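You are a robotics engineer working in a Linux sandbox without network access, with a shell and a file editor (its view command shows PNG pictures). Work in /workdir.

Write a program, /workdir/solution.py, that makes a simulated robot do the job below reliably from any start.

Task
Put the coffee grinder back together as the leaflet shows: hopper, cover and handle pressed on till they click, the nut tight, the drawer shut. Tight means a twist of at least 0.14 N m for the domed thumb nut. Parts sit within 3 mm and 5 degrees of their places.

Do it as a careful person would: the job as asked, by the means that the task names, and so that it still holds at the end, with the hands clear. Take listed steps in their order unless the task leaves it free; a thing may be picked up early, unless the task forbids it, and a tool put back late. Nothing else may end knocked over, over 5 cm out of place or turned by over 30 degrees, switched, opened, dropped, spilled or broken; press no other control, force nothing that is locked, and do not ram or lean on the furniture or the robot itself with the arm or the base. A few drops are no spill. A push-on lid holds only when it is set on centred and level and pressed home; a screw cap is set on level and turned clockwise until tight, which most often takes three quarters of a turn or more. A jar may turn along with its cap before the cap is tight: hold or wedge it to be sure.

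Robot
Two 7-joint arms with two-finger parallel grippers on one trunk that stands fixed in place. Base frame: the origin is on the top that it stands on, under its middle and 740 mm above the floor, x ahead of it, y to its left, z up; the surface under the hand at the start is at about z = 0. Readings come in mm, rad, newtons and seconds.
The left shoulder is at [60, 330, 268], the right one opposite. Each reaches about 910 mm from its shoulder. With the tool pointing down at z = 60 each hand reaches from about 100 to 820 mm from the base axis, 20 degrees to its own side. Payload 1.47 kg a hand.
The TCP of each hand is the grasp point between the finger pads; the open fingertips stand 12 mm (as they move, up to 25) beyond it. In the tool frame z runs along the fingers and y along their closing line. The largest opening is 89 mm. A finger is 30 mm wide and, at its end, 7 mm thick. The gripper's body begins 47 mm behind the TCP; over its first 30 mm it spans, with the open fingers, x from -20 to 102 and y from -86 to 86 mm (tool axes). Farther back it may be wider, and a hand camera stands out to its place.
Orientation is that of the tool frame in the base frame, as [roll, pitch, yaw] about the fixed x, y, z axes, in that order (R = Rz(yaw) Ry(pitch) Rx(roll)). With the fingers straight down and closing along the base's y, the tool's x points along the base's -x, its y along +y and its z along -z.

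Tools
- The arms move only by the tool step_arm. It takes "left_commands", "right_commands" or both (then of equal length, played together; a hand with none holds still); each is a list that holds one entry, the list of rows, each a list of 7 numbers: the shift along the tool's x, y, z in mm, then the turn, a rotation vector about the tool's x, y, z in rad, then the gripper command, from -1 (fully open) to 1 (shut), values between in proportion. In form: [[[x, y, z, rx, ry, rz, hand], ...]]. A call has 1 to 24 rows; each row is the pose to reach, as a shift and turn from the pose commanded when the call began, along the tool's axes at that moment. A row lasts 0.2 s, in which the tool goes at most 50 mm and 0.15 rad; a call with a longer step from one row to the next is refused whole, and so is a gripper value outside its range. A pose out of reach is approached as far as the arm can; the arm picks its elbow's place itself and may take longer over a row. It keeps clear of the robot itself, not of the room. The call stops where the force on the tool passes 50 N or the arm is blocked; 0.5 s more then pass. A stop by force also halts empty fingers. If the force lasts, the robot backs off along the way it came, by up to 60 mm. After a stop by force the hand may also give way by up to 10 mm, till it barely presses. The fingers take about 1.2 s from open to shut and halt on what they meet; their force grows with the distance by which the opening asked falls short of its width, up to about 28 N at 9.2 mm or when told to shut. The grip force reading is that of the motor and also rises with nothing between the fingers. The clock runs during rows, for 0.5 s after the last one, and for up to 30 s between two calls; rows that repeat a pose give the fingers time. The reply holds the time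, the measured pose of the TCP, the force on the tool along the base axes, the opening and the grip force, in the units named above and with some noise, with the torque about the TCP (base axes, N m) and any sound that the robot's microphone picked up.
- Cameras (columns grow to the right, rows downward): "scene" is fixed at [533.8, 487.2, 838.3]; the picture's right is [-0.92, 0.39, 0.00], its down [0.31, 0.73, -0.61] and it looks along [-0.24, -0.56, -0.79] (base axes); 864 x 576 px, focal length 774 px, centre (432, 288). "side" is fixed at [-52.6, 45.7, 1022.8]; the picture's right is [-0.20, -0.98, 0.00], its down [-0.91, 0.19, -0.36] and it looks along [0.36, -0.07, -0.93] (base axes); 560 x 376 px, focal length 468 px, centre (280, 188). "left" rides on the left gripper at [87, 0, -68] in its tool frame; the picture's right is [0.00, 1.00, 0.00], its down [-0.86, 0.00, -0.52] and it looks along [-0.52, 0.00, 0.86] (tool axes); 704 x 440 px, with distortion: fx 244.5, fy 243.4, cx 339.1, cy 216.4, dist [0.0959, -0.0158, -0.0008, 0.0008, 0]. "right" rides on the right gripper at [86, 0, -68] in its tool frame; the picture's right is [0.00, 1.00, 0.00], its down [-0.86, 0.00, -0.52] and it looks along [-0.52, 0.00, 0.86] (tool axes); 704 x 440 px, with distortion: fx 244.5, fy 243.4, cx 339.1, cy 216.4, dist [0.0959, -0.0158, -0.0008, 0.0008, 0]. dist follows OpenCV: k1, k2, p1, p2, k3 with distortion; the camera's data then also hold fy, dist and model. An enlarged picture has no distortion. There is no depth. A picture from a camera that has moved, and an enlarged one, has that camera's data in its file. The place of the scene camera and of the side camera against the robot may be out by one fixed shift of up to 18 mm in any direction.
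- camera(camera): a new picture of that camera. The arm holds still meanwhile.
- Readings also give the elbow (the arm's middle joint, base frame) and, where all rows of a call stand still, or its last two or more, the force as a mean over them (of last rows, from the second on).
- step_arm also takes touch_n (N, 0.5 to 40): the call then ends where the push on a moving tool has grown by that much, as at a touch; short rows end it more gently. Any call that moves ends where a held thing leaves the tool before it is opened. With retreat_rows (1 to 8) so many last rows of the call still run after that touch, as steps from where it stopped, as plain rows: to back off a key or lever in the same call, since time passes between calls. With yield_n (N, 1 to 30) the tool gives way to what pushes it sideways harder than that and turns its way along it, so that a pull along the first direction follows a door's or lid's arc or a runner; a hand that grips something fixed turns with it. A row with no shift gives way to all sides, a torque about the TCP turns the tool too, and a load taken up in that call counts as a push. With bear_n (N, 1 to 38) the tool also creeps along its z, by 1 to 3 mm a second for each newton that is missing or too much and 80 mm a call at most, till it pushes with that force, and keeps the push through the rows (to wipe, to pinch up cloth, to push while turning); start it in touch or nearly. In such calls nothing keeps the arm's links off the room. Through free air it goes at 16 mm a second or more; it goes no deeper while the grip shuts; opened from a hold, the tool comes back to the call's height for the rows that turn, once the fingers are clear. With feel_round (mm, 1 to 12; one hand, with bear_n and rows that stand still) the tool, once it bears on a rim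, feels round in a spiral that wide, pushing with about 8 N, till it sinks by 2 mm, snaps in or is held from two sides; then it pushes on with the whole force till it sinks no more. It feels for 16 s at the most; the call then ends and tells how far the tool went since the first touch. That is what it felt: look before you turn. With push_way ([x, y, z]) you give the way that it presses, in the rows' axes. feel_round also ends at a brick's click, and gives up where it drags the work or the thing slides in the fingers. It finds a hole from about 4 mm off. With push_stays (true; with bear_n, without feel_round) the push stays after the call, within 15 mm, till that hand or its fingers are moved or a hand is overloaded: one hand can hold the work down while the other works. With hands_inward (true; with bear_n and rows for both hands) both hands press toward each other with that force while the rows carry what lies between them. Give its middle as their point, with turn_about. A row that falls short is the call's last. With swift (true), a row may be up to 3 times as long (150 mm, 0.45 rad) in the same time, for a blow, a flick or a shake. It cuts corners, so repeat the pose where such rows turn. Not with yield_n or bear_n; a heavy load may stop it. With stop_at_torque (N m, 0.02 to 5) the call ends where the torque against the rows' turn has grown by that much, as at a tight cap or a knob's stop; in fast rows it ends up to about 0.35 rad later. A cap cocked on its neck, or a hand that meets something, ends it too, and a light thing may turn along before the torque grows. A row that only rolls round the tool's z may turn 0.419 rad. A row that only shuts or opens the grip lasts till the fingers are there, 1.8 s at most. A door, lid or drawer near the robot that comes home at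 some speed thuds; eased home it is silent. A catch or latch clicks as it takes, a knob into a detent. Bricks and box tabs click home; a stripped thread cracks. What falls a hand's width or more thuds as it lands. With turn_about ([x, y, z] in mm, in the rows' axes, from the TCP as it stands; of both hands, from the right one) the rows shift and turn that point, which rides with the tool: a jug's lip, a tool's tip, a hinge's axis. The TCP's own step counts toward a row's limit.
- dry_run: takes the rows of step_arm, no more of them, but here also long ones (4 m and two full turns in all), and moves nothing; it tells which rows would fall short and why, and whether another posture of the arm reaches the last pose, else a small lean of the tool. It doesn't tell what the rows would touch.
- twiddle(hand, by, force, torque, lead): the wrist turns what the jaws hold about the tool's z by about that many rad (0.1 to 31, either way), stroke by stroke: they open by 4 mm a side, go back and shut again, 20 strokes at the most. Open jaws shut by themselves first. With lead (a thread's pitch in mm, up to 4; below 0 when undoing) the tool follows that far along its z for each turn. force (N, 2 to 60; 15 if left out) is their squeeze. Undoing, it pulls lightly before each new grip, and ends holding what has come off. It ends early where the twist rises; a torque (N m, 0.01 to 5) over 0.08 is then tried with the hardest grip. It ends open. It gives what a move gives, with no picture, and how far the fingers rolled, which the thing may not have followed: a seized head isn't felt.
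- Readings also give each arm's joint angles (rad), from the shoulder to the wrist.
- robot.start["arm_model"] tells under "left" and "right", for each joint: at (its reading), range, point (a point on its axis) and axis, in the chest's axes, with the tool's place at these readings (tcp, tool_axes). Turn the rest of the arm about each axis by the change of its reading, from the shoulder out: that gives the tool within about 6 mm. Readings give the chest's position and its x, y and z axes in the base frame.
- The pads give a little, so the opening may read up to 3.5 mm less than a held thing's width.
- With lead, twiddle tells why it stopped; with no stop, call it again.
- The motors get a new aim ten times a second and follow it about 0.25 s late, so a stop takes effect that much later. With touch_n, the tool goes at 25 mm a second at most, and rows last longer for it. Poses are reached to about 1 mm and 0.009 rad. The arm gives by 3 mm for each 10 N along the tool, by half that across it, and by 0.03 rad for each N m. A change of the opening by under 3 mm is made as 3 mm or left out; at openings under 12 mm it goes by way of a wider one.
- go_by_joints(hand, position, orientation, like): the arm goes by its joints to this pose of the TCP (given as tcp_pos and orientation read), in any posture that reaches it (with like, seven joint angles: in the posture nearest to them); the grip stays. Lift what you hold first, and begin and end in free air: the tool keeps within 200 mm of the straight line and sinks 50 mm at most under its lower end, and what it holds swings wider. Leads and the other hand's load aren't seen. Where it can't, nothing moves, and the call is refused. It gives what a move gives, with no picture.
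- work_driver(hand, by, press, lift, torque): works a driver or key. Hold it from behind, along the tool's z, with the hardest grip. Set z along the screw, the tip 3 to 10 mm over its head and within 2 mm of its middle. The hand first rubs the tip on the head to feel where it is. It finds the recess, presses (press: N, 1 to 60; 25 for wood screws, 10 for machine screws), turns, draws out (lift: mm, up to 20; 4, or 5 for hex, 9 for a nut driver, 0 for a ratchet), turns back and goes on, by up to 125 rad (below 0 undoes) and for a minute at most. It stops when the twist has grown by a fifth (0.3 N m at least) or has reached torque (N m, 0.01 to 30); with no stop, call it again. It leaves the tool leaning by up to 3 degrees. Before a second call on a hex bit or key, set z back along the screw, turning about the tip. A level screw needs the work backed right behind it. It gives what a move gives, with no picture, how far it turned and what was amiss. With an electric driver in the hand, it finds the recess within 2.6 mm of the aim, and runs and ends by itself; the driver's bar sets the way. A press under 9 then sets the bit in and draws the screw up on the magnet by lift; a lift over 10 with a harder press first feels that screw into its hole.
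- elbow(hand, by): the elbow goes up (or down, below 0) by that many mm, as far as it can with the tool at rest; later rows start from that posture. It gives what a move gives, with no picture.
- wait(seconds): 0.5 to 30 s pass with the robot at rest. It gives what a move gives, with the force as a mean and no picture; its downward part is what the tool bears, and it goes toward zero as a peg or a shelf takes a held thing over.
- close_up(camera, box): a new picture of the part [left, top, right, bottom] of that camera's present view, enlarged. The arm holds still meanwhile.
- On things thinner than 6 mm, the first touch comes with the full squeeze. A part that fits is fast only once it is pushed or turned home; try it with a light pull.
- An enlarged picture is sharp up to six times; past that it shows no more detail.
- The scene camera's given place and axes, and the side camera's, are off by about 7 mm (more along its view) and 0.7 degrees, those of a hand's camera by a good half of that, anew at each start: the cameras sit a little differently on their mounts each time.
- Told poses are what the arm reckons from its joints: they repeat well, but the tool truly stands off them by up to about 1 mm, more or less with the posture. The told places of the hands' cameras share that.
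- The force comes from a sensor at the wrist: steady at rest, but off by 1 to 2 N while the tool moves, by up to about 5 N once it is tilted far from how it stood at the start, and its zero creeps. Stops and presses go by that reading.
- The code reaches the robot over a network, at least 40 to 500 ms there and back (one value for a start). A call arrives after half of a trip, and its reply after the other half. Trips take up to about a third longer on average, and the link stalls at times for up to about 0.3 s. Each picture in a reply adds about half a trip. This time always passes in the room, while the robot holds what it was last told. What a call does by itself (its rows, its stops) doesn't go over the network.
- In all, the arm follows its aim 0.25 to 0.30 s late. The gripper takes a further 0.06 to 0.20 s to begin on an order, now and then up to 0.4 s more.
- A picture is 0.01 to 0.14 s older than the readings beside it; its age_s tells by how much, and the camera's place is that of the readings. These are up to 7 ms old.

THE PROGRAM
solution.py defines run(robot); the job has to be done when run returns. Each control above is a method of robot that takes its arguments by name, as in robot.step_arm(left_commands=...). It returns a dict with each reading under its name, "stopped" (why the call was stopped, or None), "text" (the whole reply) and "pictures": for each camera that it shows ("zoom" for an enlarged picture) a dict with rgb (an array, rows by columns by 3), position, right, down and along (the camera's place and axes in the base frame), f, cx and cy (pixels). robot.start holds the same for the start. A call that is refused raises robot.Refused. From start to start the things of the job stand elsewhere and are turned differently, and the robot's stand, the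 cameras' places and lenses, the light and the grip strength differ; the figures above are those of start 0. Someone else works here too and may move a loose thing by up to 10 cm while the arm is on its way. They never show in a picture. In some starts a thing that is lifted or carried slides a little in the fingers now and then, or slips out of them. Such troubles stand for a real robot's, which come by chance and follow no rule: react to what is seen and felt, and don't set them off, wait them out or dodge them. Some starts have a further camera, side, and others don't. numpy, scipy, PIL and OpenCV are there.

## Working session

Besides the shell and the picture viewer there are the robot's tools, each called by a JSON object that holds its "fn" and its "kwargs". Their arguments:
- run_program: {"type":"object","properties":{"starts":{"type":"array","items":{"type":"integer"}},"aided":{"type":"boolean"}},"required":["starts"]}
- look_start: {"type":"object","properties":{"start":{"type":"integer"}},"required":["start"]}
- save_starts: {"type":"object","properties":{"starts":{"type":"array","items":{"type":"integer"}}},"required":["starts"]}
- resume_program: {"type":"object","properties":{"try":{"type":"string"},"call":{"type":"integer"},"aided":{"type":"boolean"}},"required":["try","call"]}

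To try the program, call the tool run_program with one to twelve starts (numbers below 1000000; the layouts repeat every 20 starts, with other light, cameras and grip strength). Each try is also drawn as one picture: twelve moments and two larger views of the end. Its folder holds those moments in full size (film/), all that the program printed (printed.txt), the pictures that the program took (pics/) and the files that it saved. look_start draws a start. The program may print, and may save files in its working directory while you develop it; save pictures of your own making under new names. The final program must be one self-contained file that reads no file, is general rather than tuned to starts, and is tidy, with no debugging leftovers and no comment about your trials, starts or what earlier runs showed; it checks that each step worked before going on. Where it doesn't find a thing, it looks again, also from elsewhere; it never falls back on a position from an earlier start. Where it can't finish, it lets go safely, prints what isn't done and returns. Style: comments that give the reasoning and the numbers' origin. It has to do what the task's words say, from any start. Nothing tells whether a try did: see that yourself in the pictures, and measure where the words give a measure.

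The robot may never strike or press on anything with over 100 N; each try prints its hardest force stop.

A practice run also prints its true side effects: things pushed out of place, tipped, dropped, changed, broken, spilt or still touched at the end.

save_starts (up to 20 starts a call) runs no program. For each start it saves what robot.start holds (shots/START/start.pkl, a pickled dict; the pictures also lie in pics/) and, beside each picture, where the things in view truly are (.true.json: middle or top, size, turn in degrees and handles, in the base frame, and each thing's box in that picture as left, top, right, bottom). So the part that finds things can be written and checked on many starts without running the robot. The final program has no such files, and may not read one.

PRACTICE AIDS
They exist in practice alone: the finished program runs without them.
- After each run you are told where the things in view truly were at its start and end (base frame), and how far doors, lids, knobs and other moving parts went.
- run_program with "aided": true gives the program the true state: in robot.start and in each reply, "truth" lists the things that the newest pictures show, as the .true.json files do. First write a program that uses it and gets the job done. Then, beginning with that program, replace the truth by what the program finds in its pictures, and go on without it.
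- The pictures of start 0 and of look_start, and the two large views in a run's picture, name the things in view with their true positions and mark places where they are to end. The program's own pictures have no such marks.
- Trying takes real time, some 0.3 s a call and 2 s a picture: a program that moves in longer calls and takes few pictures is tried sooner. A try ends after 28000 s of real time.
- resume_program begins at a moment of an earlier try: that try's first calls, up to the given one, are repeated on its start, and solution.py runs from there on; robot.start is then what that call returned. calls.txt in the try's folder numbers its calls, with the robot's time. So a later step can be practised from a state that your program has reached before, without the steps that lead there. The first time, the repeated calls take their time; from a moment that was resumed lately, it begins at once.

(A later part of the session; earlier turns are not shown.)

View /workdir/runs/037_start0/film.png

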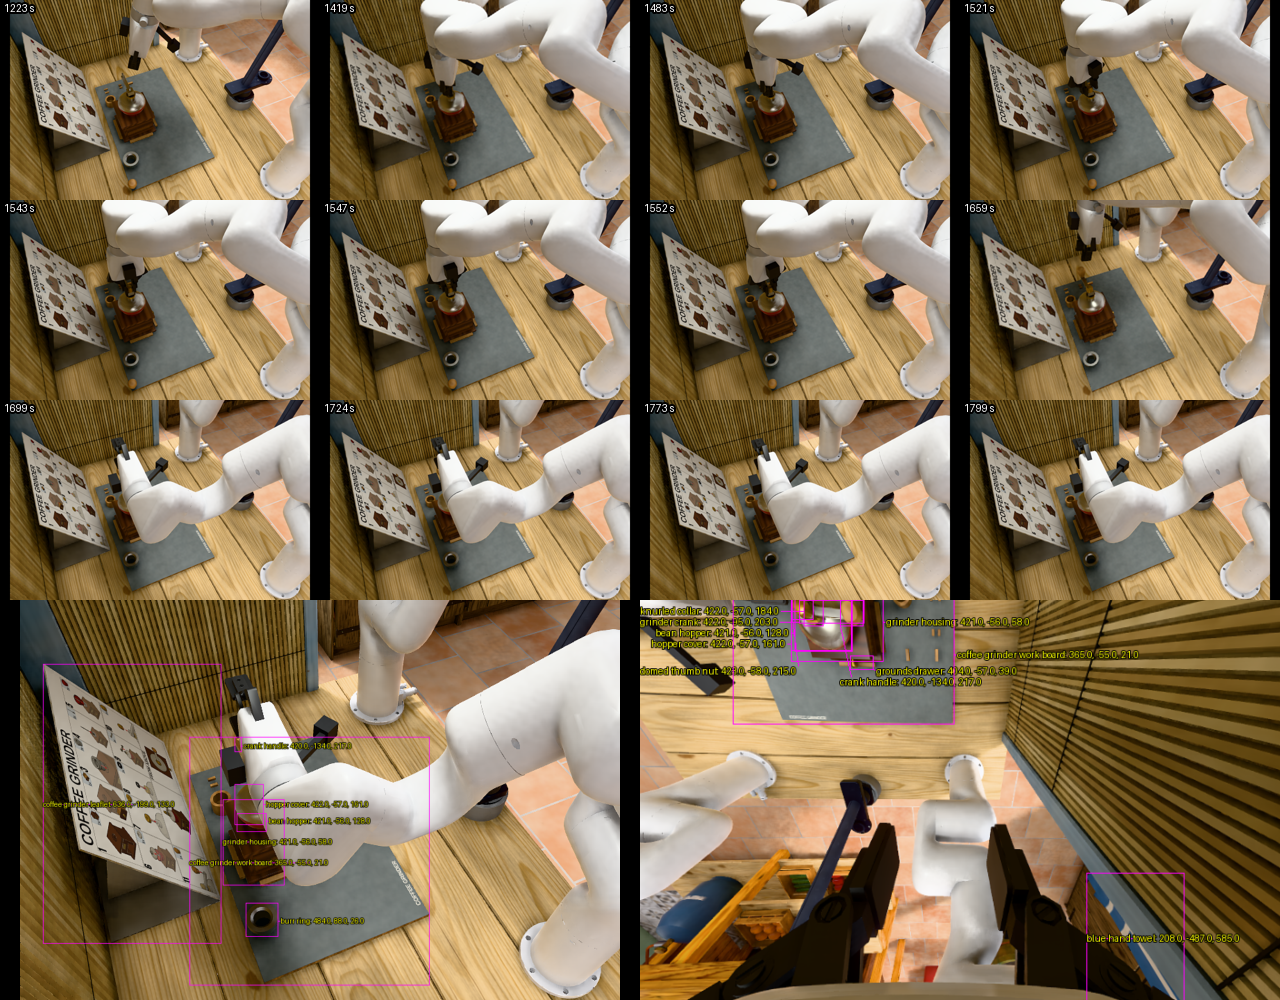

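```bash
cd /workdir/dev; wc -l p*.py dtail.py; cat b.sh; cat p7_job.py
```

```text
   240 p1_geometry.py
    70 p2_parts.py
   200 p3_vision.py
   443 p4_motion.py
   124 p4b_search.py
    91 p5_parts.py
   368 p6_handling.py
   431 p7_job.py
    96 dtail.py
  2063 total
#!/bin/bash
# b.sh [resume-checkpoint|-] [last step]
cd /workdir; r=${1:--}; [ "$r" = - ] && r=None || r="'$r'"
(cat dev/p[1-7]*.py dev/dtail.py; echo "RESUME=$r; LAST=${2:-99}") > solution.py; python3 -m pyflakes solution.py 2>/dev/null; python3 -c "exec(open('solution.py').read())"


# ============================================================================
# The job, in the leaflet's order
# ============================================================================

class Job(Handling):
    # The space that the drawer and the fingers round it pass through, from the housing.
    RUNWAY = Shape([Box((-195, -64), (-66, 66), (0, 50))], step=6)
    PARK = shift(280, -280, 600) @ DOWN

    def __init__(self, robot):
        super().__init__(robot)
        self.clicked = set()
        self.holding_crank = False

    def home(self, name):
        return self.pose("housing") @ PARTS[name].home

    def in_place(self, name):
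        """Hopper, cover and nut stand a little proud till they are pressed or turned home, and the
        loose crank sags. What is threaded on the spindle shares its play."""
        off = inv(self.home(name)) @ self.pose(name)
        proud = {"hopper": 1.5, "cover": 1.5, "nut": 5.5, "handle": 6}.get(name, 0)
        return (norm(off[:2, 3]) < (8 if name == "handle" else 3.5) and -2 < off[2, 3] < 2 + proud
                and tilt_of(off) < (0.14 if PARTS[name].shape.radius < 25 or name == "crank" else 0.06))

    # ---- Getting ready

    def park_helper(self):
        """High up beside its shoulder. An arm that is beyond the side wall is in no one's way."""
        if self.helper.T[1, 3] > -480:
            self.helper.line(self.PARK, 40)

    def find_housing(self):
        for centre in np.array([(380, -70), (380, 110), (300, -190)]):
            views = self.hand.look_round(np.r_[centre, 50], 220, 430, 3, steep=0.76)
            survey = Survey(views, centre - 200, centre + 200)
            stances = [(turn(yaw * Z)[:3, :3], np.full(len(survey.xy), BOARD_TOP)) for yaw in (-0.1, 0, 0.1)]
            for _, T in survey.candidates(HOUSING, stances, [], 2):
                match = fit(HOUSING, T, views, freedom_of([5 * X, 5 * Y, 4 * Z], [0.03 * Z]), 14, finest=7)
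                if match.support > 0.6 * SURE:
                    self.set_bench(match.pose)
                    self.note("spindle", self.room.bench @ shift(55, -125, 0) @ CRANK_WAY)
                    return
        raise Trouble("the housing can't be found")

    def set_bench(self, T):
        T[2, 3] = BOARD_TOP
        self.room.bench = shift(T[:3, 3])
        self.things.update(housing=(HOUSING, T), fixtures=(FIXTURES, self.room.bench))

    def calibrate(self):
        """Views of the housing from all sides show its pose and how the camera sits on its mount."""
        T = self.pose("housing")
        views = self.hand.look_round(apply(T, HOUSING.middle), 90, 240, 6, steep=0.5)
        for reach in (14, 6, 3):
            k = reach / 14
            freedom = freedom_of([3 * k * X, 3 * k * Y, 0.4 * Z], [0.02 * k * Z], (4 * k + 0.5, 0.01 * k + 0.002))
            match = fit(HOUSING, T, views, freedom, reach)
            T = match.pose
        if match.support < SURE:
            self.hand.mount.true = self.hand.mount.told
            raise Trouble("the housing is not seen clearly")
        self.set_bench(T)
        self.note("spindle", self.room.bench @ shift(55, -125, 0) @ CRANK_WAY)

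    def get_ready(self):
        self.park_helper()
        self.find_housing()
        self.calibrate()
        self.take_stock([name for name in PARTS if name != "spindle"])

    def see_housing(self):
        """It has 1.5 mm of play between its battens."""
        T = self.pose("housing")
        views = self.hand.look_round(apply(T, 70 * Z), 85, 220, 3, steep=0.5)
        match = fit(HOUSING, T, views, freedom_of([2 * X, 2 * Y, 0.4 * Z], [0.015 * Z]), 6, self.room.others("housing"))
        if match.support > SURE:
            self.set_bench(match.pose)

    def see_spindle(self):
        """It leans about its foot, and its square may have turned."""
        others = self.room.others("spindle")
        start = self.pose("housing") @ shift(0, 0, 53) @ turn(yaw_of(self.pose("spindle")) * Z)
        views = self.hand.look_round(apply(start, 130 * Z), 35, 170, 3, steep=0.5)
        leans = np.array([np.r_[np.cross(w, SPINDLE.middle), w, np.zeros(6)] for w in (X, Y)]).T
        rest = freedom_of([0.3 * X, 0.3 * Y, 0.7 * Z], [0.15 * Z])
        T = fit(SPINDLE, start, views, np.hstack([0.035 * leans, rest]), 12, others).pose
        best = max((fit(SPINDLE, T @ turn(yaw * Z), views, np.hstack([0.005 * leans, rest]), 2, others)
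                    for yaw in np.arange(-3, 3) * math.pi / 12), key=lambda match: match.support)
        if best.support < 0.6 * SURE:
            raise Trouble("the spindle is not seen")
        self.note("spindle", best.pose)

    # ---- The drawer

    def fit_drawer(self):
        self.keep_free = [(self.RUNWAY, self.room.bench)]
        self.locate("drawer")
        if not self.drawer_entered():
            self.clear_runway()
            self.enter_drawer()
            self.locate("drawer")
            if not self.drawer_entered():
                raise Trouble("the drawer is not in its opening")
        self.shut_drawer()
        self.keep_free = []

    def drawer_entered(self):
        off = inv(self.home("drawer")) @ self.pose("drawer")
        return off[0, 3] > -80 and norm(off[1:3, 3]) < 8 and norm(rotvec(off)) < 0.15

    def clear_runway(self):
        def in_the_way(name):
            points = apply(inv(self.room.bench) @ self.pose(name), PARTS[name].shape.cloud)
            return self.RUNWAY.distance(points[points[:, 2] > 5]).min(initial=1) < 0

        for name in sorted(PARTS, key=lambda name: -PARTS[name].shape.cloud[:, 2].max()):
            if name != "drawer" and name in self.things and in_the_way(name):
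                self.locate(name)
                if in_the_way(name):
                    self.move_aside(name, self.grips(name))

    def enter_drawer(self):
        """The fingers leave room to push the drawer 37 mm in; it is held midway up its opening."""
        hand, obstacles = self.hand, self.hand.obstacles("drawer")
        start, end = (self.home("drawer") @ shift(x, 0, -0.7) for x in (-105, -56))

        def goal_for(grip):
            strain = sum(self.strain_along(T @ grip.pose, grip, (0, HOVER), obstacles) for T in (start, end))
            return end if grip.lean < 0.65 and strain < math.inf else None

        self.fetch("drawer", goal_for)
        hand.travel(shift(-4, 0, 30) @ start @ inv(hand.load[1]))
        self.check_load()
        if hand.line(shift(-4, 0, 0) @ start @ inv(hand.load[1]), 5, touch=5):
            raise Trouble("something lies before the housing")
        self.feed(start, shift(-3, 0, 0) @ end, 1.0, seat=6)
        self.release(built_in=True)

    def shut_drawer(self):
        """The fingers' corners push on the front panel, on both sides of its knob."""
        hand, housing = self.hand, self.pose("housing")

        def tool(x):
            return housing @ shift(x - 58, 0, 28) @ DOWN @ turn(-0.25 * Y) @ shift(15, 0, -tip_z(30))

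        out = (inv(self.home("drawer")) @ self.pose("drawer"))[0, 3]
        self.go_over(tool(out - 10), 30)
        if hand.line(tool(out - 10), 5, touch=6):
            raise Trouble("the fingers met something before the drawer")
        for force in (5, 9):
            hand.line(tool(-7), 4, touch=force)
            hand.line(tool(5), 1.2, touch=force)
            if (inv(tool(0)) @ hand.T)[0, 3] < 1:
                break
        hand.line(shift(-14 * X) @ hand.T, 7)
        self.note("drawer", self.home("drawer"))
        self.rise()
        self.see_housing()
        self.locate("drawer")
        if norm((inv(self.home("drawer")) @ self.pose("drawer"))[:2, 3]) > 2:
            raise Trouble("the drawer is not shut")

    # ---- The parts that go in from above

    def lower_in(self, name, top, seat, play, yaws=YAWS, yaw_cost=0.0, most_lean=0.65, short=1.8):
        """Sets a part in. It begins just over the point top, and its underside ends at the pose seat."""
        hand, obstacles = self.hand, self.hand.obstacles(name)
        rise = top[2] - seat[2, 3]

        def goal_for(grip):
            if grip.lean < most_lean:
                costs = [yaw_cost * abs(yaw) + self.strain_along(seat @ turn(yaw * Z) @ grip.pose, grip,
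                                                                 (0, rise + 22, rise / 2), obstacles) for yaw in yaws]
                if min(costs) < math.inf:
                    return seat @ turn(yaws[np.argmin(costs)] * Z)
            return None

        end = self.fetch(name, goal_for)
        start = shift(top + 4 * Z - end[:3, 3]) @ end
        hand.travel(shift(18 * Z) @ start @ inv(hand.load[1]))
        self.check_load()
        self.feed(start, end, play, short)
        return end

    def confirm(self, name):
        self.release(built_in=True)
        self.locate(name)
        if not self.in_place(name):
            raise Trouble(f"the {name} does not sit in its place")

    def still_loose(self, name):
        self.locate(name)
        return not self.in_place(name)

    def on_axis(self, height):
        return apply(self.pose("housing"), height * Z)

    def on_spindle(self, height):
        """The level pose on the leaning spindle at this height over the housing's foot."""
        T = self.pose("spindle")
        return shift(*apply(T, (height - 53) * Z)[:2], self.on_axis(height)[2]) @ turn(yaw_of(T) * Z)

    def spindle_tip(self):
        return self.on_spindle(53 + SPINDLE_TIP)[:3, 3]

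    def fit_ring(self):
        if self.still_loose("ring"):
            self.lower_in("ring", self.on_axis(95), self.home("ring"), 1.5)
            self.confirm("ring")

    def fit_spindle(self):
        """It keeps the turn that it has in its holder, which suits the crank's direction."""
        if self.still_loose("spindle"):
            self.lower_in("spindle", self.on_axis(105), self.home("spindle"), 1.2, yaw_cost=3, most_lean=1.05)
            self.confirm("spindle")

    def fit_hopper(self):
        if self.still_loose("hopper"):
            self.lower_in("hopper", self.on_axis(53 + SPINDLE_TIP), self.home("hopper") @ shift(0, 0, 1.3), 1.5,
                          most_lean=0.85)
            self.confirm("hopper")
        # It clicks only under a centred push, and the spindle stands in its middle: so the hand lies
        # level, with a finger on each side of the rim.
        rim = self.home("hopper") @ shift(0, 0, 44.4)
        self.press("hopper", 82, [rim @ turn(yaw * Z) @ DOWN @ turn((math.pi / 2 - 0.025) * Y)
                                  @ shift(15, 0, 6 - tip_z(82)) for yaw in YAWS], 2.5)

    def fit_cover(self):
        """It is threaded on the spindle wherever that leans, and brings it upright on the way down."""
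        if self.still_loose("cover"):
            self.see_spindle()
            self.lower_in("cover", self.spindle_tip(), self.home("cover") @ shift(0, 0, 1.2), 0.9)
            self.confirm("cover")
        self.see_spindle()
        knob = self.on_spindle(131 + 1.2 + 37)
        self.press("cover", 14, [knob @ turn(yaw * Z) @ DOWN @ shift(0, 0, -tip_z(14)) for yaw in YAWS], 1.5)

    def thread_on(self, name):
        if self.still_loose(name):
            self.see_spindle()
            self.lower_in(name, self.spindle_tip(), self.on_spindle(PARTS[name].home[2, 3]), 0.9)
            self.confirm(name)

    def fit_crank(self):
        """It goes on as the square stands, and is then turned, with the spindle, to its direction."""
        if self.still_loose("crank"):
            self.see_spindle()
            seat = self.on_spindle(PARTS["crank"].home[2, 3])
            off = wrap(4 * yaw_of(inv(seat) @ self.home("crank"))) / 4
            seat = shift(seat[:3, 3]) @ turn((yaw_of(self.home("crank")) - off) * Z)
            self.lower_in("crank", self.spindle_tip(), seat, 0.7, yaws=[0])
            tool = shift(0.8 * Z) @ self.hand.T
            self.hand.play([about(seat[:3, 3], share * off * Z) @ tool for share in np.linspace(0, 1, 12)])
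            self.confirm("crank")

    def press(self, name, gap, tools, step):
        """Pushes straight down from the best of these touching poses till the part clicks. The hand
        gives way sideways, and stays under 38 N: the task puts push fits at up to about 35."""
        if name in self.clicked:
            return
        hand, obstacles = self.hand, self.hand.obstacles(name)
        tool = min(tools, key=lambda T: sum(hand.strain(shift(h * Z) @ T, gap, obstacles) for h in (-2, 15, HOVER)))
        self.go_over(tool, gap)
        hand.settle(shift(5 * Z) @ tool)
        zero, moved, hand.sounds = hand.resting_force(), np.zeros(3), []
        hand.line(shift(-8 * Z) @ tool, 1.2, touch=3)
        push = hand.resting_force() - zero
        while not hand.heard_click():
            if push[2] > 37 or moved[2] < -25:
                break
            move = np.r_[np.clip(push[:2] / 4, -0.6, 0.6), -min(step, max(0.6, (38 - push[2]) / 5))]
            hand.line(shift(move) @ hand.T, rest=2)
            moved, push = moved + move, hand.force - zero
        else:
            self.clicked.add(name)
        hand.line(shift(4 * Z - moved) @ hand.T, 6)
        self.rise()
        self.locate(name)
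        if name not in self.clicked or not self.in_place(name):
            self.clicked.discard(name)
            raise Trouble(f"the {name} has not clicked home")

    # ---- The nut and the handle

    def fit_nut(self):
        if self.still_loose("nut"):
            self.see_spindle()
            self.lower_in("nut", self.spindle_tip(), self.on_spindle(199), 0.8)
            self.confirm("nut")
        self.hold_crank()
        self.tighten()
        self.free_crank()
        self.locate("nut")
        if (inv(self.home("nut")) @ self.pose("nut"))[2, 3] > 2:
            raise Trouble("the nut is not down on the crank")

    def hold_crank(self):
        """The spindle would turn along with the nut, so the right hand straddles the crank's end,
        loosely, so that the nut can draw the crank level. It leans far back to stay under the left
        hand's camera, and a little aside to keep its wrist off the wall."""
        helper, hub = self.helper, self.on_spindle(180.2)[:3, 3]
        self.locate("crank")
        self.hand.travel(shift(hub + (-40, 170, 110)) @ DOWN)
        straddle = (shift(75, 3, 2) @ turn((math.pi - 0.45) * Z) @ DOWN @ turn(-1.0 * Y) @ shift(0, 0, -tip_z(21)))
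        yaws = np.linspace(yaw_of(self.pose("crank")), yaw_of(self.home("crank")), 8)
        tools = [shift(hub) @ turn(yaw * Z) @ straddle for yaw in yaws]
        if helper.gap > 60:
            helper.set_gap(50)
        helper.travel(shift(HOVER * Z) @ tools[0])
        self.holding_crank = True
        if helper.line(tools[0], 4, touch=4):
            raise Trouble("the right hand met the crank")
        helper.settle(tools[0])
        helper.set_gap(21)
        helper.play(tools)
        self.note("crank", shift(hub) @ turn(yaws[-1] * Z))

    def free_crank(self):
        if self.holding_crank:
            self.helper.set_gap(50)
            self.helper.line(shift(HOVER * Z) @ self.helper.T, 12)
            self.holding_crank = False
            self.helper.travel(self.PARK @ turn(math.pi * Z))

    def tighten(self):
        """Some six turns of 0.8 mm. The nut is tried at 0.2 N m, well over the 0.14 that are asked.
        The strokes begin with the camera on the side away from the right hand."""
        hand, nut = self.hand, self.on_spindle((inv(self.pose("housing")) @ self.pose("nut"))[2, 3])
        tool = shift(nut[:3, 3] + 2.5 * Z) @ turn(-math.pi / 2 * Z) @ DOWN @ shift(0, 0, -tip_z(21.6))
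        tool = next((T for T in (tool @ turn(0.2 * i * Z) for i in range(8)) if hand.chain.solve(T) is not None), tool)
        self.go_over(tool, 34)
        if hand.line(tool, 4, touch=5):
            raise Trouble("the fingers met the nut")
        twists = []
        while len(twists) < 8 and sum(twist > 0.16 for twist in twists) < 2:
            hand.settle(shift(*tool[:2, 3] - hand.T[:2, 3], 0) @ hand.T)
            why = hand.stopped(self.robot.twiddle(hand="left", by=31, force=15, torque=0.2, lead=0.8)) or ""
            slip = re.search(r"([0-9.]+) N m", why)
            twists.append(0.2 if "torque asked for" in why else float(slip[1]) if slip else 0)
        self.centre_square()
        hand.set_gap(40)
        self.rise()
        if max(twists) < 0.16:
            raise Trouble("the nut does not get tight")

    def centre_square(self):
        hand = self.hand
        hand.set_gap(0)
        start = hand.T
        for a in (0.06, 0.12, 0.18, 0.24, 0.3):
            hand.line(start @ turn(-a * Z))
            r = self.robot.wait(seconds=0.5)
            log('back', a, r['left_torque'], r['right_ft_force'])
            peek(self.robot)

    def fit_handle(self):
        if self.still_loose("handle"):
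            self.locate("crank")
            pin = self.pose("crank") @ shift(CRANK_PIN, 0, 7)
            self.lower_in("handle", apply(pin, 17 * Z), shift(pin[:3, 3]), 0.8, short=6)
            self.confirm("handle")
        if "handle" not in self.clicked:
            self.pinch_handle()

    def pinch_handle(self):
        """A push so far off the axis would lever the hopper off the housing. So the hand lies level
        and pinches the handle and the crank's end together, 42 mm in all."""
        hand, obstacles = self.hand, self.hand.obstacles()
        middle = shift(apply(self.pose("handle"), (34.3 - 7) / 2 * Z))
        tools = [middle @ turn(yaw * Z) @ DOWN @ turn(side * math.pi / 2 * X) @ shift(0, 0, 13 - tip_z(42))
                 for yaw in YAWS for side in (1, -1)]
        tool = min(tools, key=lambda T: sum(hand.strain(T @ shift(0, 0, -d), 62, obstacles) for d in (0, 25, 55)))
        hand.set_gap(62)
        hand.travel(tool @ shift(0, 0, -55))
        hand.settle(tool @ shift(0, 0, -55))
        hand.sounds = []
        try:
            if hand.line(tool, 5, touch=4):
                raise Trouble("the fingers met the crank")
            hand.settle(tool)
            for gap in (47, 41, 38, 0):
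                hand.set_gap(gap, give_way=2)
                if hand.heard_click():
                    self.clicked.add("handle")
                    break
        finally:
            hand.set_gap(62)
            hand.line(tool @ shift(0, 0, -55), 12)
        self.locate("handle")
        if "handle" not in self.clicked or not self.in_place("handle"):
            self.clicked.discard("handle")
            raise Trouble("the handle has not clicked home")

    # ---- The whole

    def attempt(self, step):
        """Tries a step till it works. A step begins by looking, so it goes on from how things are."""
        for _ in range(6):
            try:
                step()
                return True
            except (Trouble, self.robot.Refused) as trouble:
                print("Trying again:", trouble)
            self.make_safe()
        return False

    def make_safe(self):
        for action in (self.recover, self.recover, self.free_crank):
            try:
                action()
            except (Trouble, self.robot.Refused) as trouble:
                print("While making safe:", trouble)

    def steps(self):
        return [("finding the grinder", self.get_ready), ("drawer", self.fit_drawer), ("burr ring", self.fit_ring),
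                ("spindle", self.fit_spindle), ("hopper", self.fit_hopper), ("cover", self.fit_cover),
                ("collar", lambda: self.thread_on("collar")), ("washer", lambda: self.thread_on("washer")),
                ("crank", self.fit_crank), ("nut", self.fit_nut), ("handle", self.fit_handle)]


def run(robot):
    job = Job(robot)
    steps = job.steps()
    for i, (name, step) in enumerate(steps):
        if not job.attempt(step):
            print("Not done:", ", ".join(name for name, _ in steps[i:]))
            return
        print("Done:", name)
```

```bash
cd /workdir/dev; cat p4_motion.py
```

```text
# ============================================================================
# The arm, the room that it moves in, and its motions
# ============================================================================

DOWN = np.diag([-1.0, 1.0, -1.0, 1.0])  # fingers straight down, closing along y
BOARD_TOP = 10.0
LINK_RADIUS = 68
PALM_CLOUD = np.vstack([b.surface(14) for b in PALM])


class Trouble(Exception):
    """A step did not go as planned."""


class Chain:
    """One arm's kinematics, from the arm model in the start's readings."""

    def __init__(self, start, side):
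        model = start["arm_model"][side]
        chest = shift(start["chest position"])
        chest[:3, :3] = np.array(start["chest axes"]).T
        self.at, self.range = np.array(model["at"]), np.array(model["range"])
        self.points = apply(chest, model["point"])
        self.axes = np.array(model["axis"]) @ chest[:3, :3].T
        self.axes /= norm(self.axes)[:, None]
        tool = shift(model["tcp"])
        tool[:3, :3] = Rotation.from_matrix(np.array(model["tool_axes"]).T).as_matrix()
        self.tool = chest @ tool
        self.mirror = 1 if side == "right" else -1

    def forward(self, q):
        """The tool's pose, and a point on and the direction of each joint's axis."""
        R, p = np.eye(3), np.zeros(3)
        points, axes = np.empty((7, 3)), np.empty((7, 3))
        for i, angle in enumerate(q - self.at):
            points[i], axes[i] = R @ self.points[i] + p, R @ self.axes[i]
            R = R @ cv2.Rodrigues(self.axes[i] * angle)[0]
            p = points[i] - R @ self.points[i]
        T = shift(p)
        T[:3, :3] = R
        return T @ self.tool, points, axes

    def solve(self, T, seed=None):
        """Joint angles with the elbow up, as the arm itself holds it, or None. Poses near a
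        stretched arm, a straight wrist or the end of the last joint's range count as out of reach."""
        reach = T[:3, 3] - 247 * T[:3, 2] - self.points[1]
        if norm(reach) > 730:
            return None
        if seed is None:
            seed = np.array([self.mirror * math.atan2(reach[1], reach[0]), 0.3, 0.15, 1.6, 0, 1.3, 0])
            seed[6] = self.mirror * yaw_of(inv(self.forward(seed)[0]) @ T)
        q = np.array(seed, float)
        for _ in range(30):
            now, points, axes = self.forward(q)
            error = np.r_[T[:3, 3] - now[:3, 3], 200 * rotvec(T @ inv(now)), 100 * (0.15 - q[2])]
            if norm(error) < 0.5:
                q[6] = wrap(q[6])
                ok = 0.6 < q[3] < 3.08 and 0.2 < q[5] < 2.75 and abs(q[6]) < 2.85 and abs(q[4]) < 2.1
                return q if ok else None
            J = np.vstack([np.cross(axes, now[:3, 3] - points).T, 200 * axes.T, 100 * np.eye(7)[2]])
            step = np.linalg.solve(J.T @ J + 30 * np.eye(7), J.T @ error)
            q += step * min(1, 0.5 / np.abs(step).max())
        return None

    def links(self, q):
        """Centres of balls of LINK_RADIUS that hold the upper arm (the first three), the elbow,
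        the forearm and the wrist (the last three)."""
        T, points, axes = self.forward(q)
        bend = points[6] - 97 * T[:3, 2]
        return np.vstack([points[1] + np.outer((0.35, 0.6, 0.85), points[2] - points[1]),
                          points[3] + 25 * axes[3], points[3] - 25 * axes[3],
                          spaced(points[3], points[4], 45), points[4], bend, (bend + points[6]) / 2])


def joint_line(a, b, step):
    """Joint angles from a to b, so close that no joint moves the hand by more than step mm."""
    n = math.ceil(max(np.abs(b - a) * [700, 700, 400, 500, 250, 250, 110]) / step + 1e-6)
    return [a + (b - a) * (i + 1) / n for i in range(n)]


def hand_points(tool, gap):
    return apply(tool, np.vstack([PALM_CLOUD] + [b.corners() for b in fingers(gap)]))


class Room:
    """What is known to be where. The furniture is given from the housing, which is wedged on
    its work board; all sizes are measured in the pictures and rounded outward."""

    BOARD = Box((-205, 95), (-235, 235), (-10, 0))
    FURNITURE = [Box((-262, 400), (-425, -380), (-800, 960)),  # the bench's side wall
                 Box((285, 400), (-425, 650), (-10, 960)),     # its back wall
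                 Box((-355, 400), (-425, 650), (945, 1050)),   # its roof
                 Box((-45, 200), (330, 560), (-10, 115)),      # laundry on its left end
                 Box((-350, -70), (-450, -410), (420, 715)),   # the towel behind the side wall
                 Box((-675, 0), (-440, -410), (690, 1500)),    # the towel's rail and its hanger
                 Box((-1500, -850), (-1500, 650), (0, 1500)),  # the rest of the yard is left alone
                 Box((-1500, 400), (-1500, -820), (0, 1500))]
    LEAFLET_FOOT, LEAFLET_SLOPE = 108.0, 0.70                  # x of its foot, and dx/dz
    # The robot's own camera post and feet, in the base frame.
    POST = [Box((-150, 100), (-45, 45), (0, 130)), Box((-150, 55), (-35, 35), (0, 900))]
    FEET = [Box((-10, 130), (260, 400), (0, 330)), Box((-10, 130), (-400, -260), (0, 330))]

    def __init__(self):
        self.bench = None  # the housing's place, without its slight turn
        self.things = {}   # name: (shape, pose)

    def ground(self, P):
        """The height of the board or of the bench's top under each point."""
        q = P[..., :2] - self.bench[:2, 3]
        on = np.all((q > self.BOARD.lo[:2]) & (q < self.BOARD.hi[:2]), -1)
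        return self.bench[2, 3] - np.where(on, 0, BOARD_TOP)

    def to_furniture(self, P, clear_of_feet=slice(None)):
        distances = [box.distance(P) for box in self.POST] + [box.distance(P[clear_of_feet]) for box in self.FEET]
        if self.bench is None:
            # Till the bench's place is known, the hand keeps to the space in front of the robot.
            distances += [620 - P[:, 0], 330 + P[:, 1]]
        else:
            q = apply(inv(self.bench), P)
            distances += [box.distance(q) for box in self.FURNITURE]
            leaflet = self.LEAFLET_FOOT + self.LEAFLET_SLOPE * (q[:, 2] + BOARD_TOP) - q[:, 0]
            distances.append(np.max([leaflet / math.hypot(1, self.LEAFLET_SLOPE), q[:, 1] - 190, -385 - q[:, 1]], 0))
        return min(d.min() for d in distances)

    def to_ground(self, P):
        if self.bench is None:
            return P[:, 2].min() - 150
        q = apply(inv(self.bench), P)
        return min(self.BOARD.distance(q).min(), q[:, 2].min() + BOARD_TOP)

    def others(self, *names):
        return [thing for name, thing in self.things.items() if name not in names]


class Obstacles:
    """The room with some things and the other arm in it, ready for many questions of distance."""

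    def __init__(self, room, things, other_hand=None):
        self.room = room
        far = np.array([[0, 0, -1e4]])
        clouds = [far] + [apply(T, shape.cloud) for shape, T in things]
        self.other_arm = far
        if other_hand:
            self.other_arm = other_hand.chain.links(other_hand.q)
            clouds.append(apply(other_hand.T, np.vstack([b.surface(8) for b in PALM + fingers(other_hand.gap)])))
        self.cloud = np.vstack(clouds)
        self.tree = cKDTree(self.cloud)

    def to_solids(self, P):
        """The distance of some points from the furniture and from the other arm."""
        return min(self.room.to_furniture(P), norm(P[:, None] - self.other_arm).min() - LINK_RADIUS)

    def to_things(self, tool, boxes):
        """The distance (up to 30) from boxes in the tool frame to the things."""
        P = apply(inv(tool), self.cloud)
        P = P[np.all((P > (-94, -120, -215)) & (P < (134, 120, 55)), 1)]
        least = 30
        for box in boxes:
            near = P[np.all((P > box.lo - least) & (P < box.hi + least), 1)]
            if len(near):
                least = min(least, box.distance(near).min())
        return least

    def to_hand(self, tool, gap):
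        return min(self.to_things(tool, fingers(gap) + PALM), self.to_solids(hand_points(tool, gap)[::2]))

    def to_load(self, P):
        return min(self.tree.query(P, distance_upper_bound=50)[0].min(), self.to_solids(P[::4]), 50)

    def to_links(self, centres):
        return min(self.tree.query(centres, distance_upper_bound=120)[0].min(),
                   self.room.to_furniture(centres, slice(3, None)),
                   norm(centres[:, None] - self.other_arm).min() - LINK_RADIUS) - LINK_RADIUS


class Hand:
    """One hand. Rows are reckoned from the measured pose, so that errors don't add up."""

    def __init__(self, robot, side, room):
        self.robot, self.side, self.room = robot, side, room
        self.chain = Chain(robot.start, side)
        self.other = None
        self.asked_gap = WIDEST
        self.load = None  # the shape that it holds, and its pose in the tool frame
        self.sounds = []
        self.read(robot.start)
        self.mount = Mount(inv(self.T) @ frame_of(robot.start["pictures"][side]))

    def obstacles(self, *skip):
        return Obstacles(self.room, self.room.others(*skip), self.other)

    # ---- Motions along given lines

    def read(self, reply):
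        self.T = shift(reply[self.side + "_tcp_pos"])
        self.T[:3, :3] = Rotation.from_euler("xyz", reply[self.side + "_orientation"]).as_matrix()
        self.q = np.array(reply[self.side + "_joint angles"])
        self.gap = reply[self.side + "_finger_gap"]
        self.force = np.array(reply[self.side + "_ft_force"])
        if reply.get("heard"):
            self.sounds.append(str(reply["heard"]))
        return reply

    def stopped(self, reply):
        """Takes in a reply, and tells why the move was stopped. A part that is lost is trouble."""
        why = self.read(reply)["stopped"]
        if why and "left the tool" in why and self.load:
            self.load = None
            raise Trouble("it slipped out of the fingers")
        return why

    def heard_click(self):
        return any("snap" in sound or "click" in sound for sound in self.sounds)

    def play(self, poses, touch=None, give_way=None):
        """Runs through the poses. With touch (N), tells whether such a push ended the move."""
        options = {key: n for key, n in (("touch_n", touch), ("yield_n", give_way)) if n}
        grip = float(np.clip(1 - 2 * self.asked_gap / WIDEST, -1, 1))
        base = self.T
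        for i in range(0, len(poses), 24):
            steps = [inv(base) @ T for T in poses[i:i + 24]]
            rows = [[*map(float, T[:3, 3]), *map(float, rotvec(T)), grip] for T in steps]
            why = self.stopped(self.robot.step_arm(**{self.side + "_commands": [rows]}, **options))
            base = base @ steps[-1]
            if why and "left the tool" in why:
                return self.line(poses[-1], 10, touch=touch)
            if why and not touch:
                raise Trouble(why)
            if why:
                return True
        return False

    def line(self, T, step=30.0, rest=1, touch=None):
        n = math.ceil(max(norm(T[:3, 3] - self.T[:3, 3]) / step, norm(rotvec(inv(self.T) @ T)) / 0.12, 1))
        return self.play([between(self.T, T, (i + 1) / n) for i in range(n)] + [T] * rest, touch)

    def settle(self, T, step=10.0):
        """The arm stops up to 1 mm off its aim; small further moves take that out."""
        for _ in range(4):
            if norm(self.T[:3, 3] - T[:3, 3]) < 0.25 and norm(rotvec(inv(self.T) @ T)) < 0.004:
                break
            self.line(T, step)

    def set_gap(self, gap, give_way=None):
        self.asked_gap = float(np.clip(gap, 0, WIDEST))
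        self.play([self.T] * (8 if give_way else 1), give_way=give_way)
        self.play([self.T] * 2)

    def resting_force(self):
        self.stopped(self.robot.wait(seconds=0.5))
        return self.force

    # ---- Motions through free air

    def clearance(self, obstacles, q):
        """How far the arm and its load are from things and furniture, and from the ground."""
        T = self.chain.forward(q)[0]
        near = min(obstacles.to_hand(T, self.gap), obstacles.to_links(self.chain.links(q)))
        low = self.room.to_ground(hand_points(T, self.gap))
        if self.load:
            points = apply(T @ self.load[1], self.load[0].cloud[::3])
            near, low = min(near, obstacles.to_load(points)), min(low, self.room.to_ground(points))
        return np.array([near, low])

    def strain(self, tool, gap, obstacles, least=1.5):
        """A cost for bent joints and lack of room at a pose; infinite if it can't be taken."""
        q = self.chain.solve(tool)
        if q is None or self.room.to_ground(hand_points(tool, gap)) < 0.3:
            return math.inf
        room = min(obstacles.to_hand(tool, gap), obstacles.to_links(self.chain.links(q)))
        return 0.15 * abs(q[6]) + abs(q[4]) + 6 / (room + 1) if room > least else math.inf

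    @staticmethod
    def needed(q, margin, ends):
        """Near the ends of a way, the arm needs only as much room as the ends have."""
        return np.min([margin] + [room - 1.5 + 30 * np.abs(q - end).max() for end, room in ends], 0)

    def route(self, goal, obstacles):
        """Joint angles along a way to the goal that keeps clear of everything: straight in joint
        space if that will do, else over higher places at its ends or nearer the shoulder."""
        start = self.chain.solve(self.T, self.q)
        if start is None or np.abs(start - self.q).max() > 0.7:
            return None

        def above(q):
            T = self.chain.forward(q)[0]
            inward = (self.chain.points[1] - T[:3, 3]) * [1, 1, 0]
            yield q
            for up, back in ((50, 0), (110, 0), (60, 60), (180, 0), (130, 70), (250, 0),
                             (220, 110), (120, 170), (230, 230)):
                via = self.chain.solve(shift(up * Z + back * inward / norm(inward)) @ T, q)
                if via is not None and abs(via[6] - q[6]) < 2:
                    yield via

        known = {}

        def clear(a, b, margin):
            key = a.tobytes(), b.tobytes(), margin
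            if key not in known:
                steps = joint_line(a, b, 16)
                known[key] = all(np.all(self.clearance(obstacles, q) >= self.needed(q, margin, ends))
                                 for q in steps[2::4] + steps[::4] + steps[1::2])
            return known[key]

        ends = [(q, self.clearance(obstacles, q)) for q in (start, goal)]
        ways = [(start, a, b, goal) for a, b in itertools.product(above(start), above(goal))]
        ways.sort(key=lambda way: sum(len(joint_line(a, b, 5)) for a, b in zip(way, way[1:])))
        # Loose parts may be moved unseen, so ways that pass above all of them come first.
        for margin in ((22, 65), (10, 30)):
            for way in ways:
                legs = [(a, b) for a, b in zip(way, way[1:]) if a is not b]
                if all(clear(a, b, margin) for a, b in legs):
                    return [q for a, b in legs for q in joint_line(a, b, 450)]
        return None

    def random_route(self, goal, obstacles):
        """A way found by growing random trees from both ends till they meet, then cut short.
        The wrist and the hand also keep clear of their own upper arm."""
        rng = np.random.default_rng(0)
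        weight = np.array([5, 5, 3, 4, 2, 2, 0.7])

        def room(q):
            T, links = self.chain.forward(q)[0], self.chain.links(q)
            wrist = np.vstack([links[-3:], apply(T, [-30 * Z, -110 * Z])])
            return np.r_[self.clearance(obstacles, q), links[:, 2].min() - LINK_RADIUS,
                         norm(wrist[:, None] - links[:4]).min() - 2 * LINK_RADIUS]

        def advance(a, b):
            for q in joint_line(a, b, 22):
                if np.any(room(q) < self.needed(q, (20, 65, 80, 20), ends)):
                    return a, False
                a = q
            return b, True

        def grow(tree, aim, most):
            nearest = int(norm((np.array([q for q, _ in tree]) - aim) * weight).argmin())
            a = tree[nearest][0]
            q, there = advance(a, a + (aim - a) * min(1, most / (norm((aim - a) * weight) + 1e-9)))
            if q is not a:
                tree.append((q, nearest))
            return there

        def branch(tree):
            i = len(tree) - 1
            while i is not None:
                q, i = tree[i]
                yield q

        ends = [(q, room(q)) for q in (self.q, goal)]
        trees = [[(q, None)] for q, _ in ends]
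        low, high = self.chain.range.T + [[0.12], [-0.12]]
        for attempt in range(2000):
            one, other = trees[::1 if attempt % 2 else -1]
            aim = self.q + rng.random() * (goal - self.q) + 0.8 * rng.standard_normal(7)
            grow(one, np.clip(aim, low, high), 3)
            if grow(other, one[-1][0], math.inf):
                way = list(branch(trees[0]))[::-1] + list(branch(trees[1]))[1:]
                for _ in range(60):
                    i, j = sorted(rng.integers(len(way), size=2))
                    if j > i + 1 and advance(way[i], way[j])[1]:
                        del way[i + 1:j]
                return [q for a, b in zip(way, way[1:]) for q in joint_line(a, b, 300)]
        return None

    def swing_to(self, q):
        """One leg by the joints. Where the robot refuses that, rows follow the same way."""
        T = self.chain.forward(q)[0]
        angles = Rotation.from_matrix(T[:3, :3]).as_euler("xyz")
        try:
            why = self.stopped(self.robot.go_by_joints(
                hand=self.side, position=T[:3, 3].tolist(), orientation=angles.tolist(), like=q.tolist()))
            if why:
                raise Trouble(why)
        except self.robot.Refused:
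            poses = [self.T]
            for via in joint_line(self.q, q, 25):
                pose = self.chain.forward(via)[0]
                n = math.ceil(max(norm(pose[:3, 3] - poses[-1][:3, 3]) / 45,
                                  norm(rotvec(inv(pose) @ poses[-1])) / 0.14, 1))
                poses += [between(poses[-1], pose, (i + 1) / n) for i in range(n)]
            self.play(poses[1:] + [poses[-1]])

    def travel(self, T):
        """Goes to a pose through free air."""
        goal, obstacles = self.chain.solve(T), self.obstacles()
        way = goal is not None and (self.route(goal, obstacles) or self.random_route(goal, obstacles))
        if not way:
            raise Trouble("there is no free way for the arm")
        for q in way:
            self.swing_to(q)
        if 2 < norm(self.T[:3, 3] - T[:3, 3]) < 40:
            self.line(T)
        if norm(self.T[:3, 3] - T[:3, 3]) > 6:
            raise Trouble("the arm fell short")

    # ---- The hand's camera

    def look(self, point, half):
        """An enlarged picture of what lies within half mm of a point."""
        lens = self.robot.start["pictures"][self.side]
        p = apply(inv(self.T @ self.mount.true), point)
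        p[2] = max(p[2], 30)
        size = np.array(lens["rgb"].shape[1::-1])
        # Past six times an enlarged picture gains no detail.
        box = size / 2 * np.clip(half * lens["f"] * norm(p) / p[2] ** 2 / (size[1] / 2), 1 / 6, 1)
        centre = np.clip(p[:2] / p[2] * lens["f"] + (lens["cx"], lens["cy"]), box, size - box)
        reply = self.robot.close_up(camera=self.side, box=[int(v) for v in (*centre - box, *centre + box)])
        return View(reply["pictures"]["zoom"], self.mount, self.gap, point)

    def look_round(self, point, half, distance, count, steep=0.0, hidden_by=()):
        """Pictures of a point from several sides, with the point above the fingers in each. They
        are taken from at least this steeply above (sine), and past the things that could hide it."""
        options, obstacles = [], self.obstacles()
        targets = point + np.vstack([np.zeros(3), 0.25 * half * circle(6)])
        for yaw, (lean, off), far in itertools.product(
                np.arange(12) * math.pi / 6, ((0.5, 0.08), (0.25, 0.08), (0, 0.08), (0, 0.35), (-0.25, 0.08),
                                              (-0.25, 0.35), (-0.5, 0.35)), (1, 1.4)):
            T = turn(yaw * Z) @ DOWN @ turn(lean * Y)
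            camera = T @ self.mount.true
            back = camera[:3, :3] @ (math.sin(off) * Y - math.cos(off) * Z)
            eye = point + far * distance * back
            T[:3, 3] = eye - camera[:3, 3]
            q = self.chain.solve(T) if back[2] > steep else None
            if q is not None:
                hidden = np.any([np.zeros(len(targets))] + [shape.hides(apply(inv(P), targets), apply(inv(P), eye))
                                                            for shape, P in hidden_by], 0)
                options.append((10 * hidden.mean() + 6 * (far - 1), T, q, back))
        views, ways = [], []

        def cost(option):
            own, _, q, back = option
            alike = max([0] + [back @ way - 0.65 for way in ways])
            return own + 20 * alike + 0.5 * norm((q - self.q) * [2, 2, 0, 2, 1, 1, 0.6])

        while options and len(views) < count:
            options.sort(key=cost)
            _, T, q, back = options.pop(0)
            if np.all(self.clearance(obstacles, q) > (16, 50)):
                self.travel(T)
                views.append(self.look(point, half))
                ways.append(back)
        return views
```

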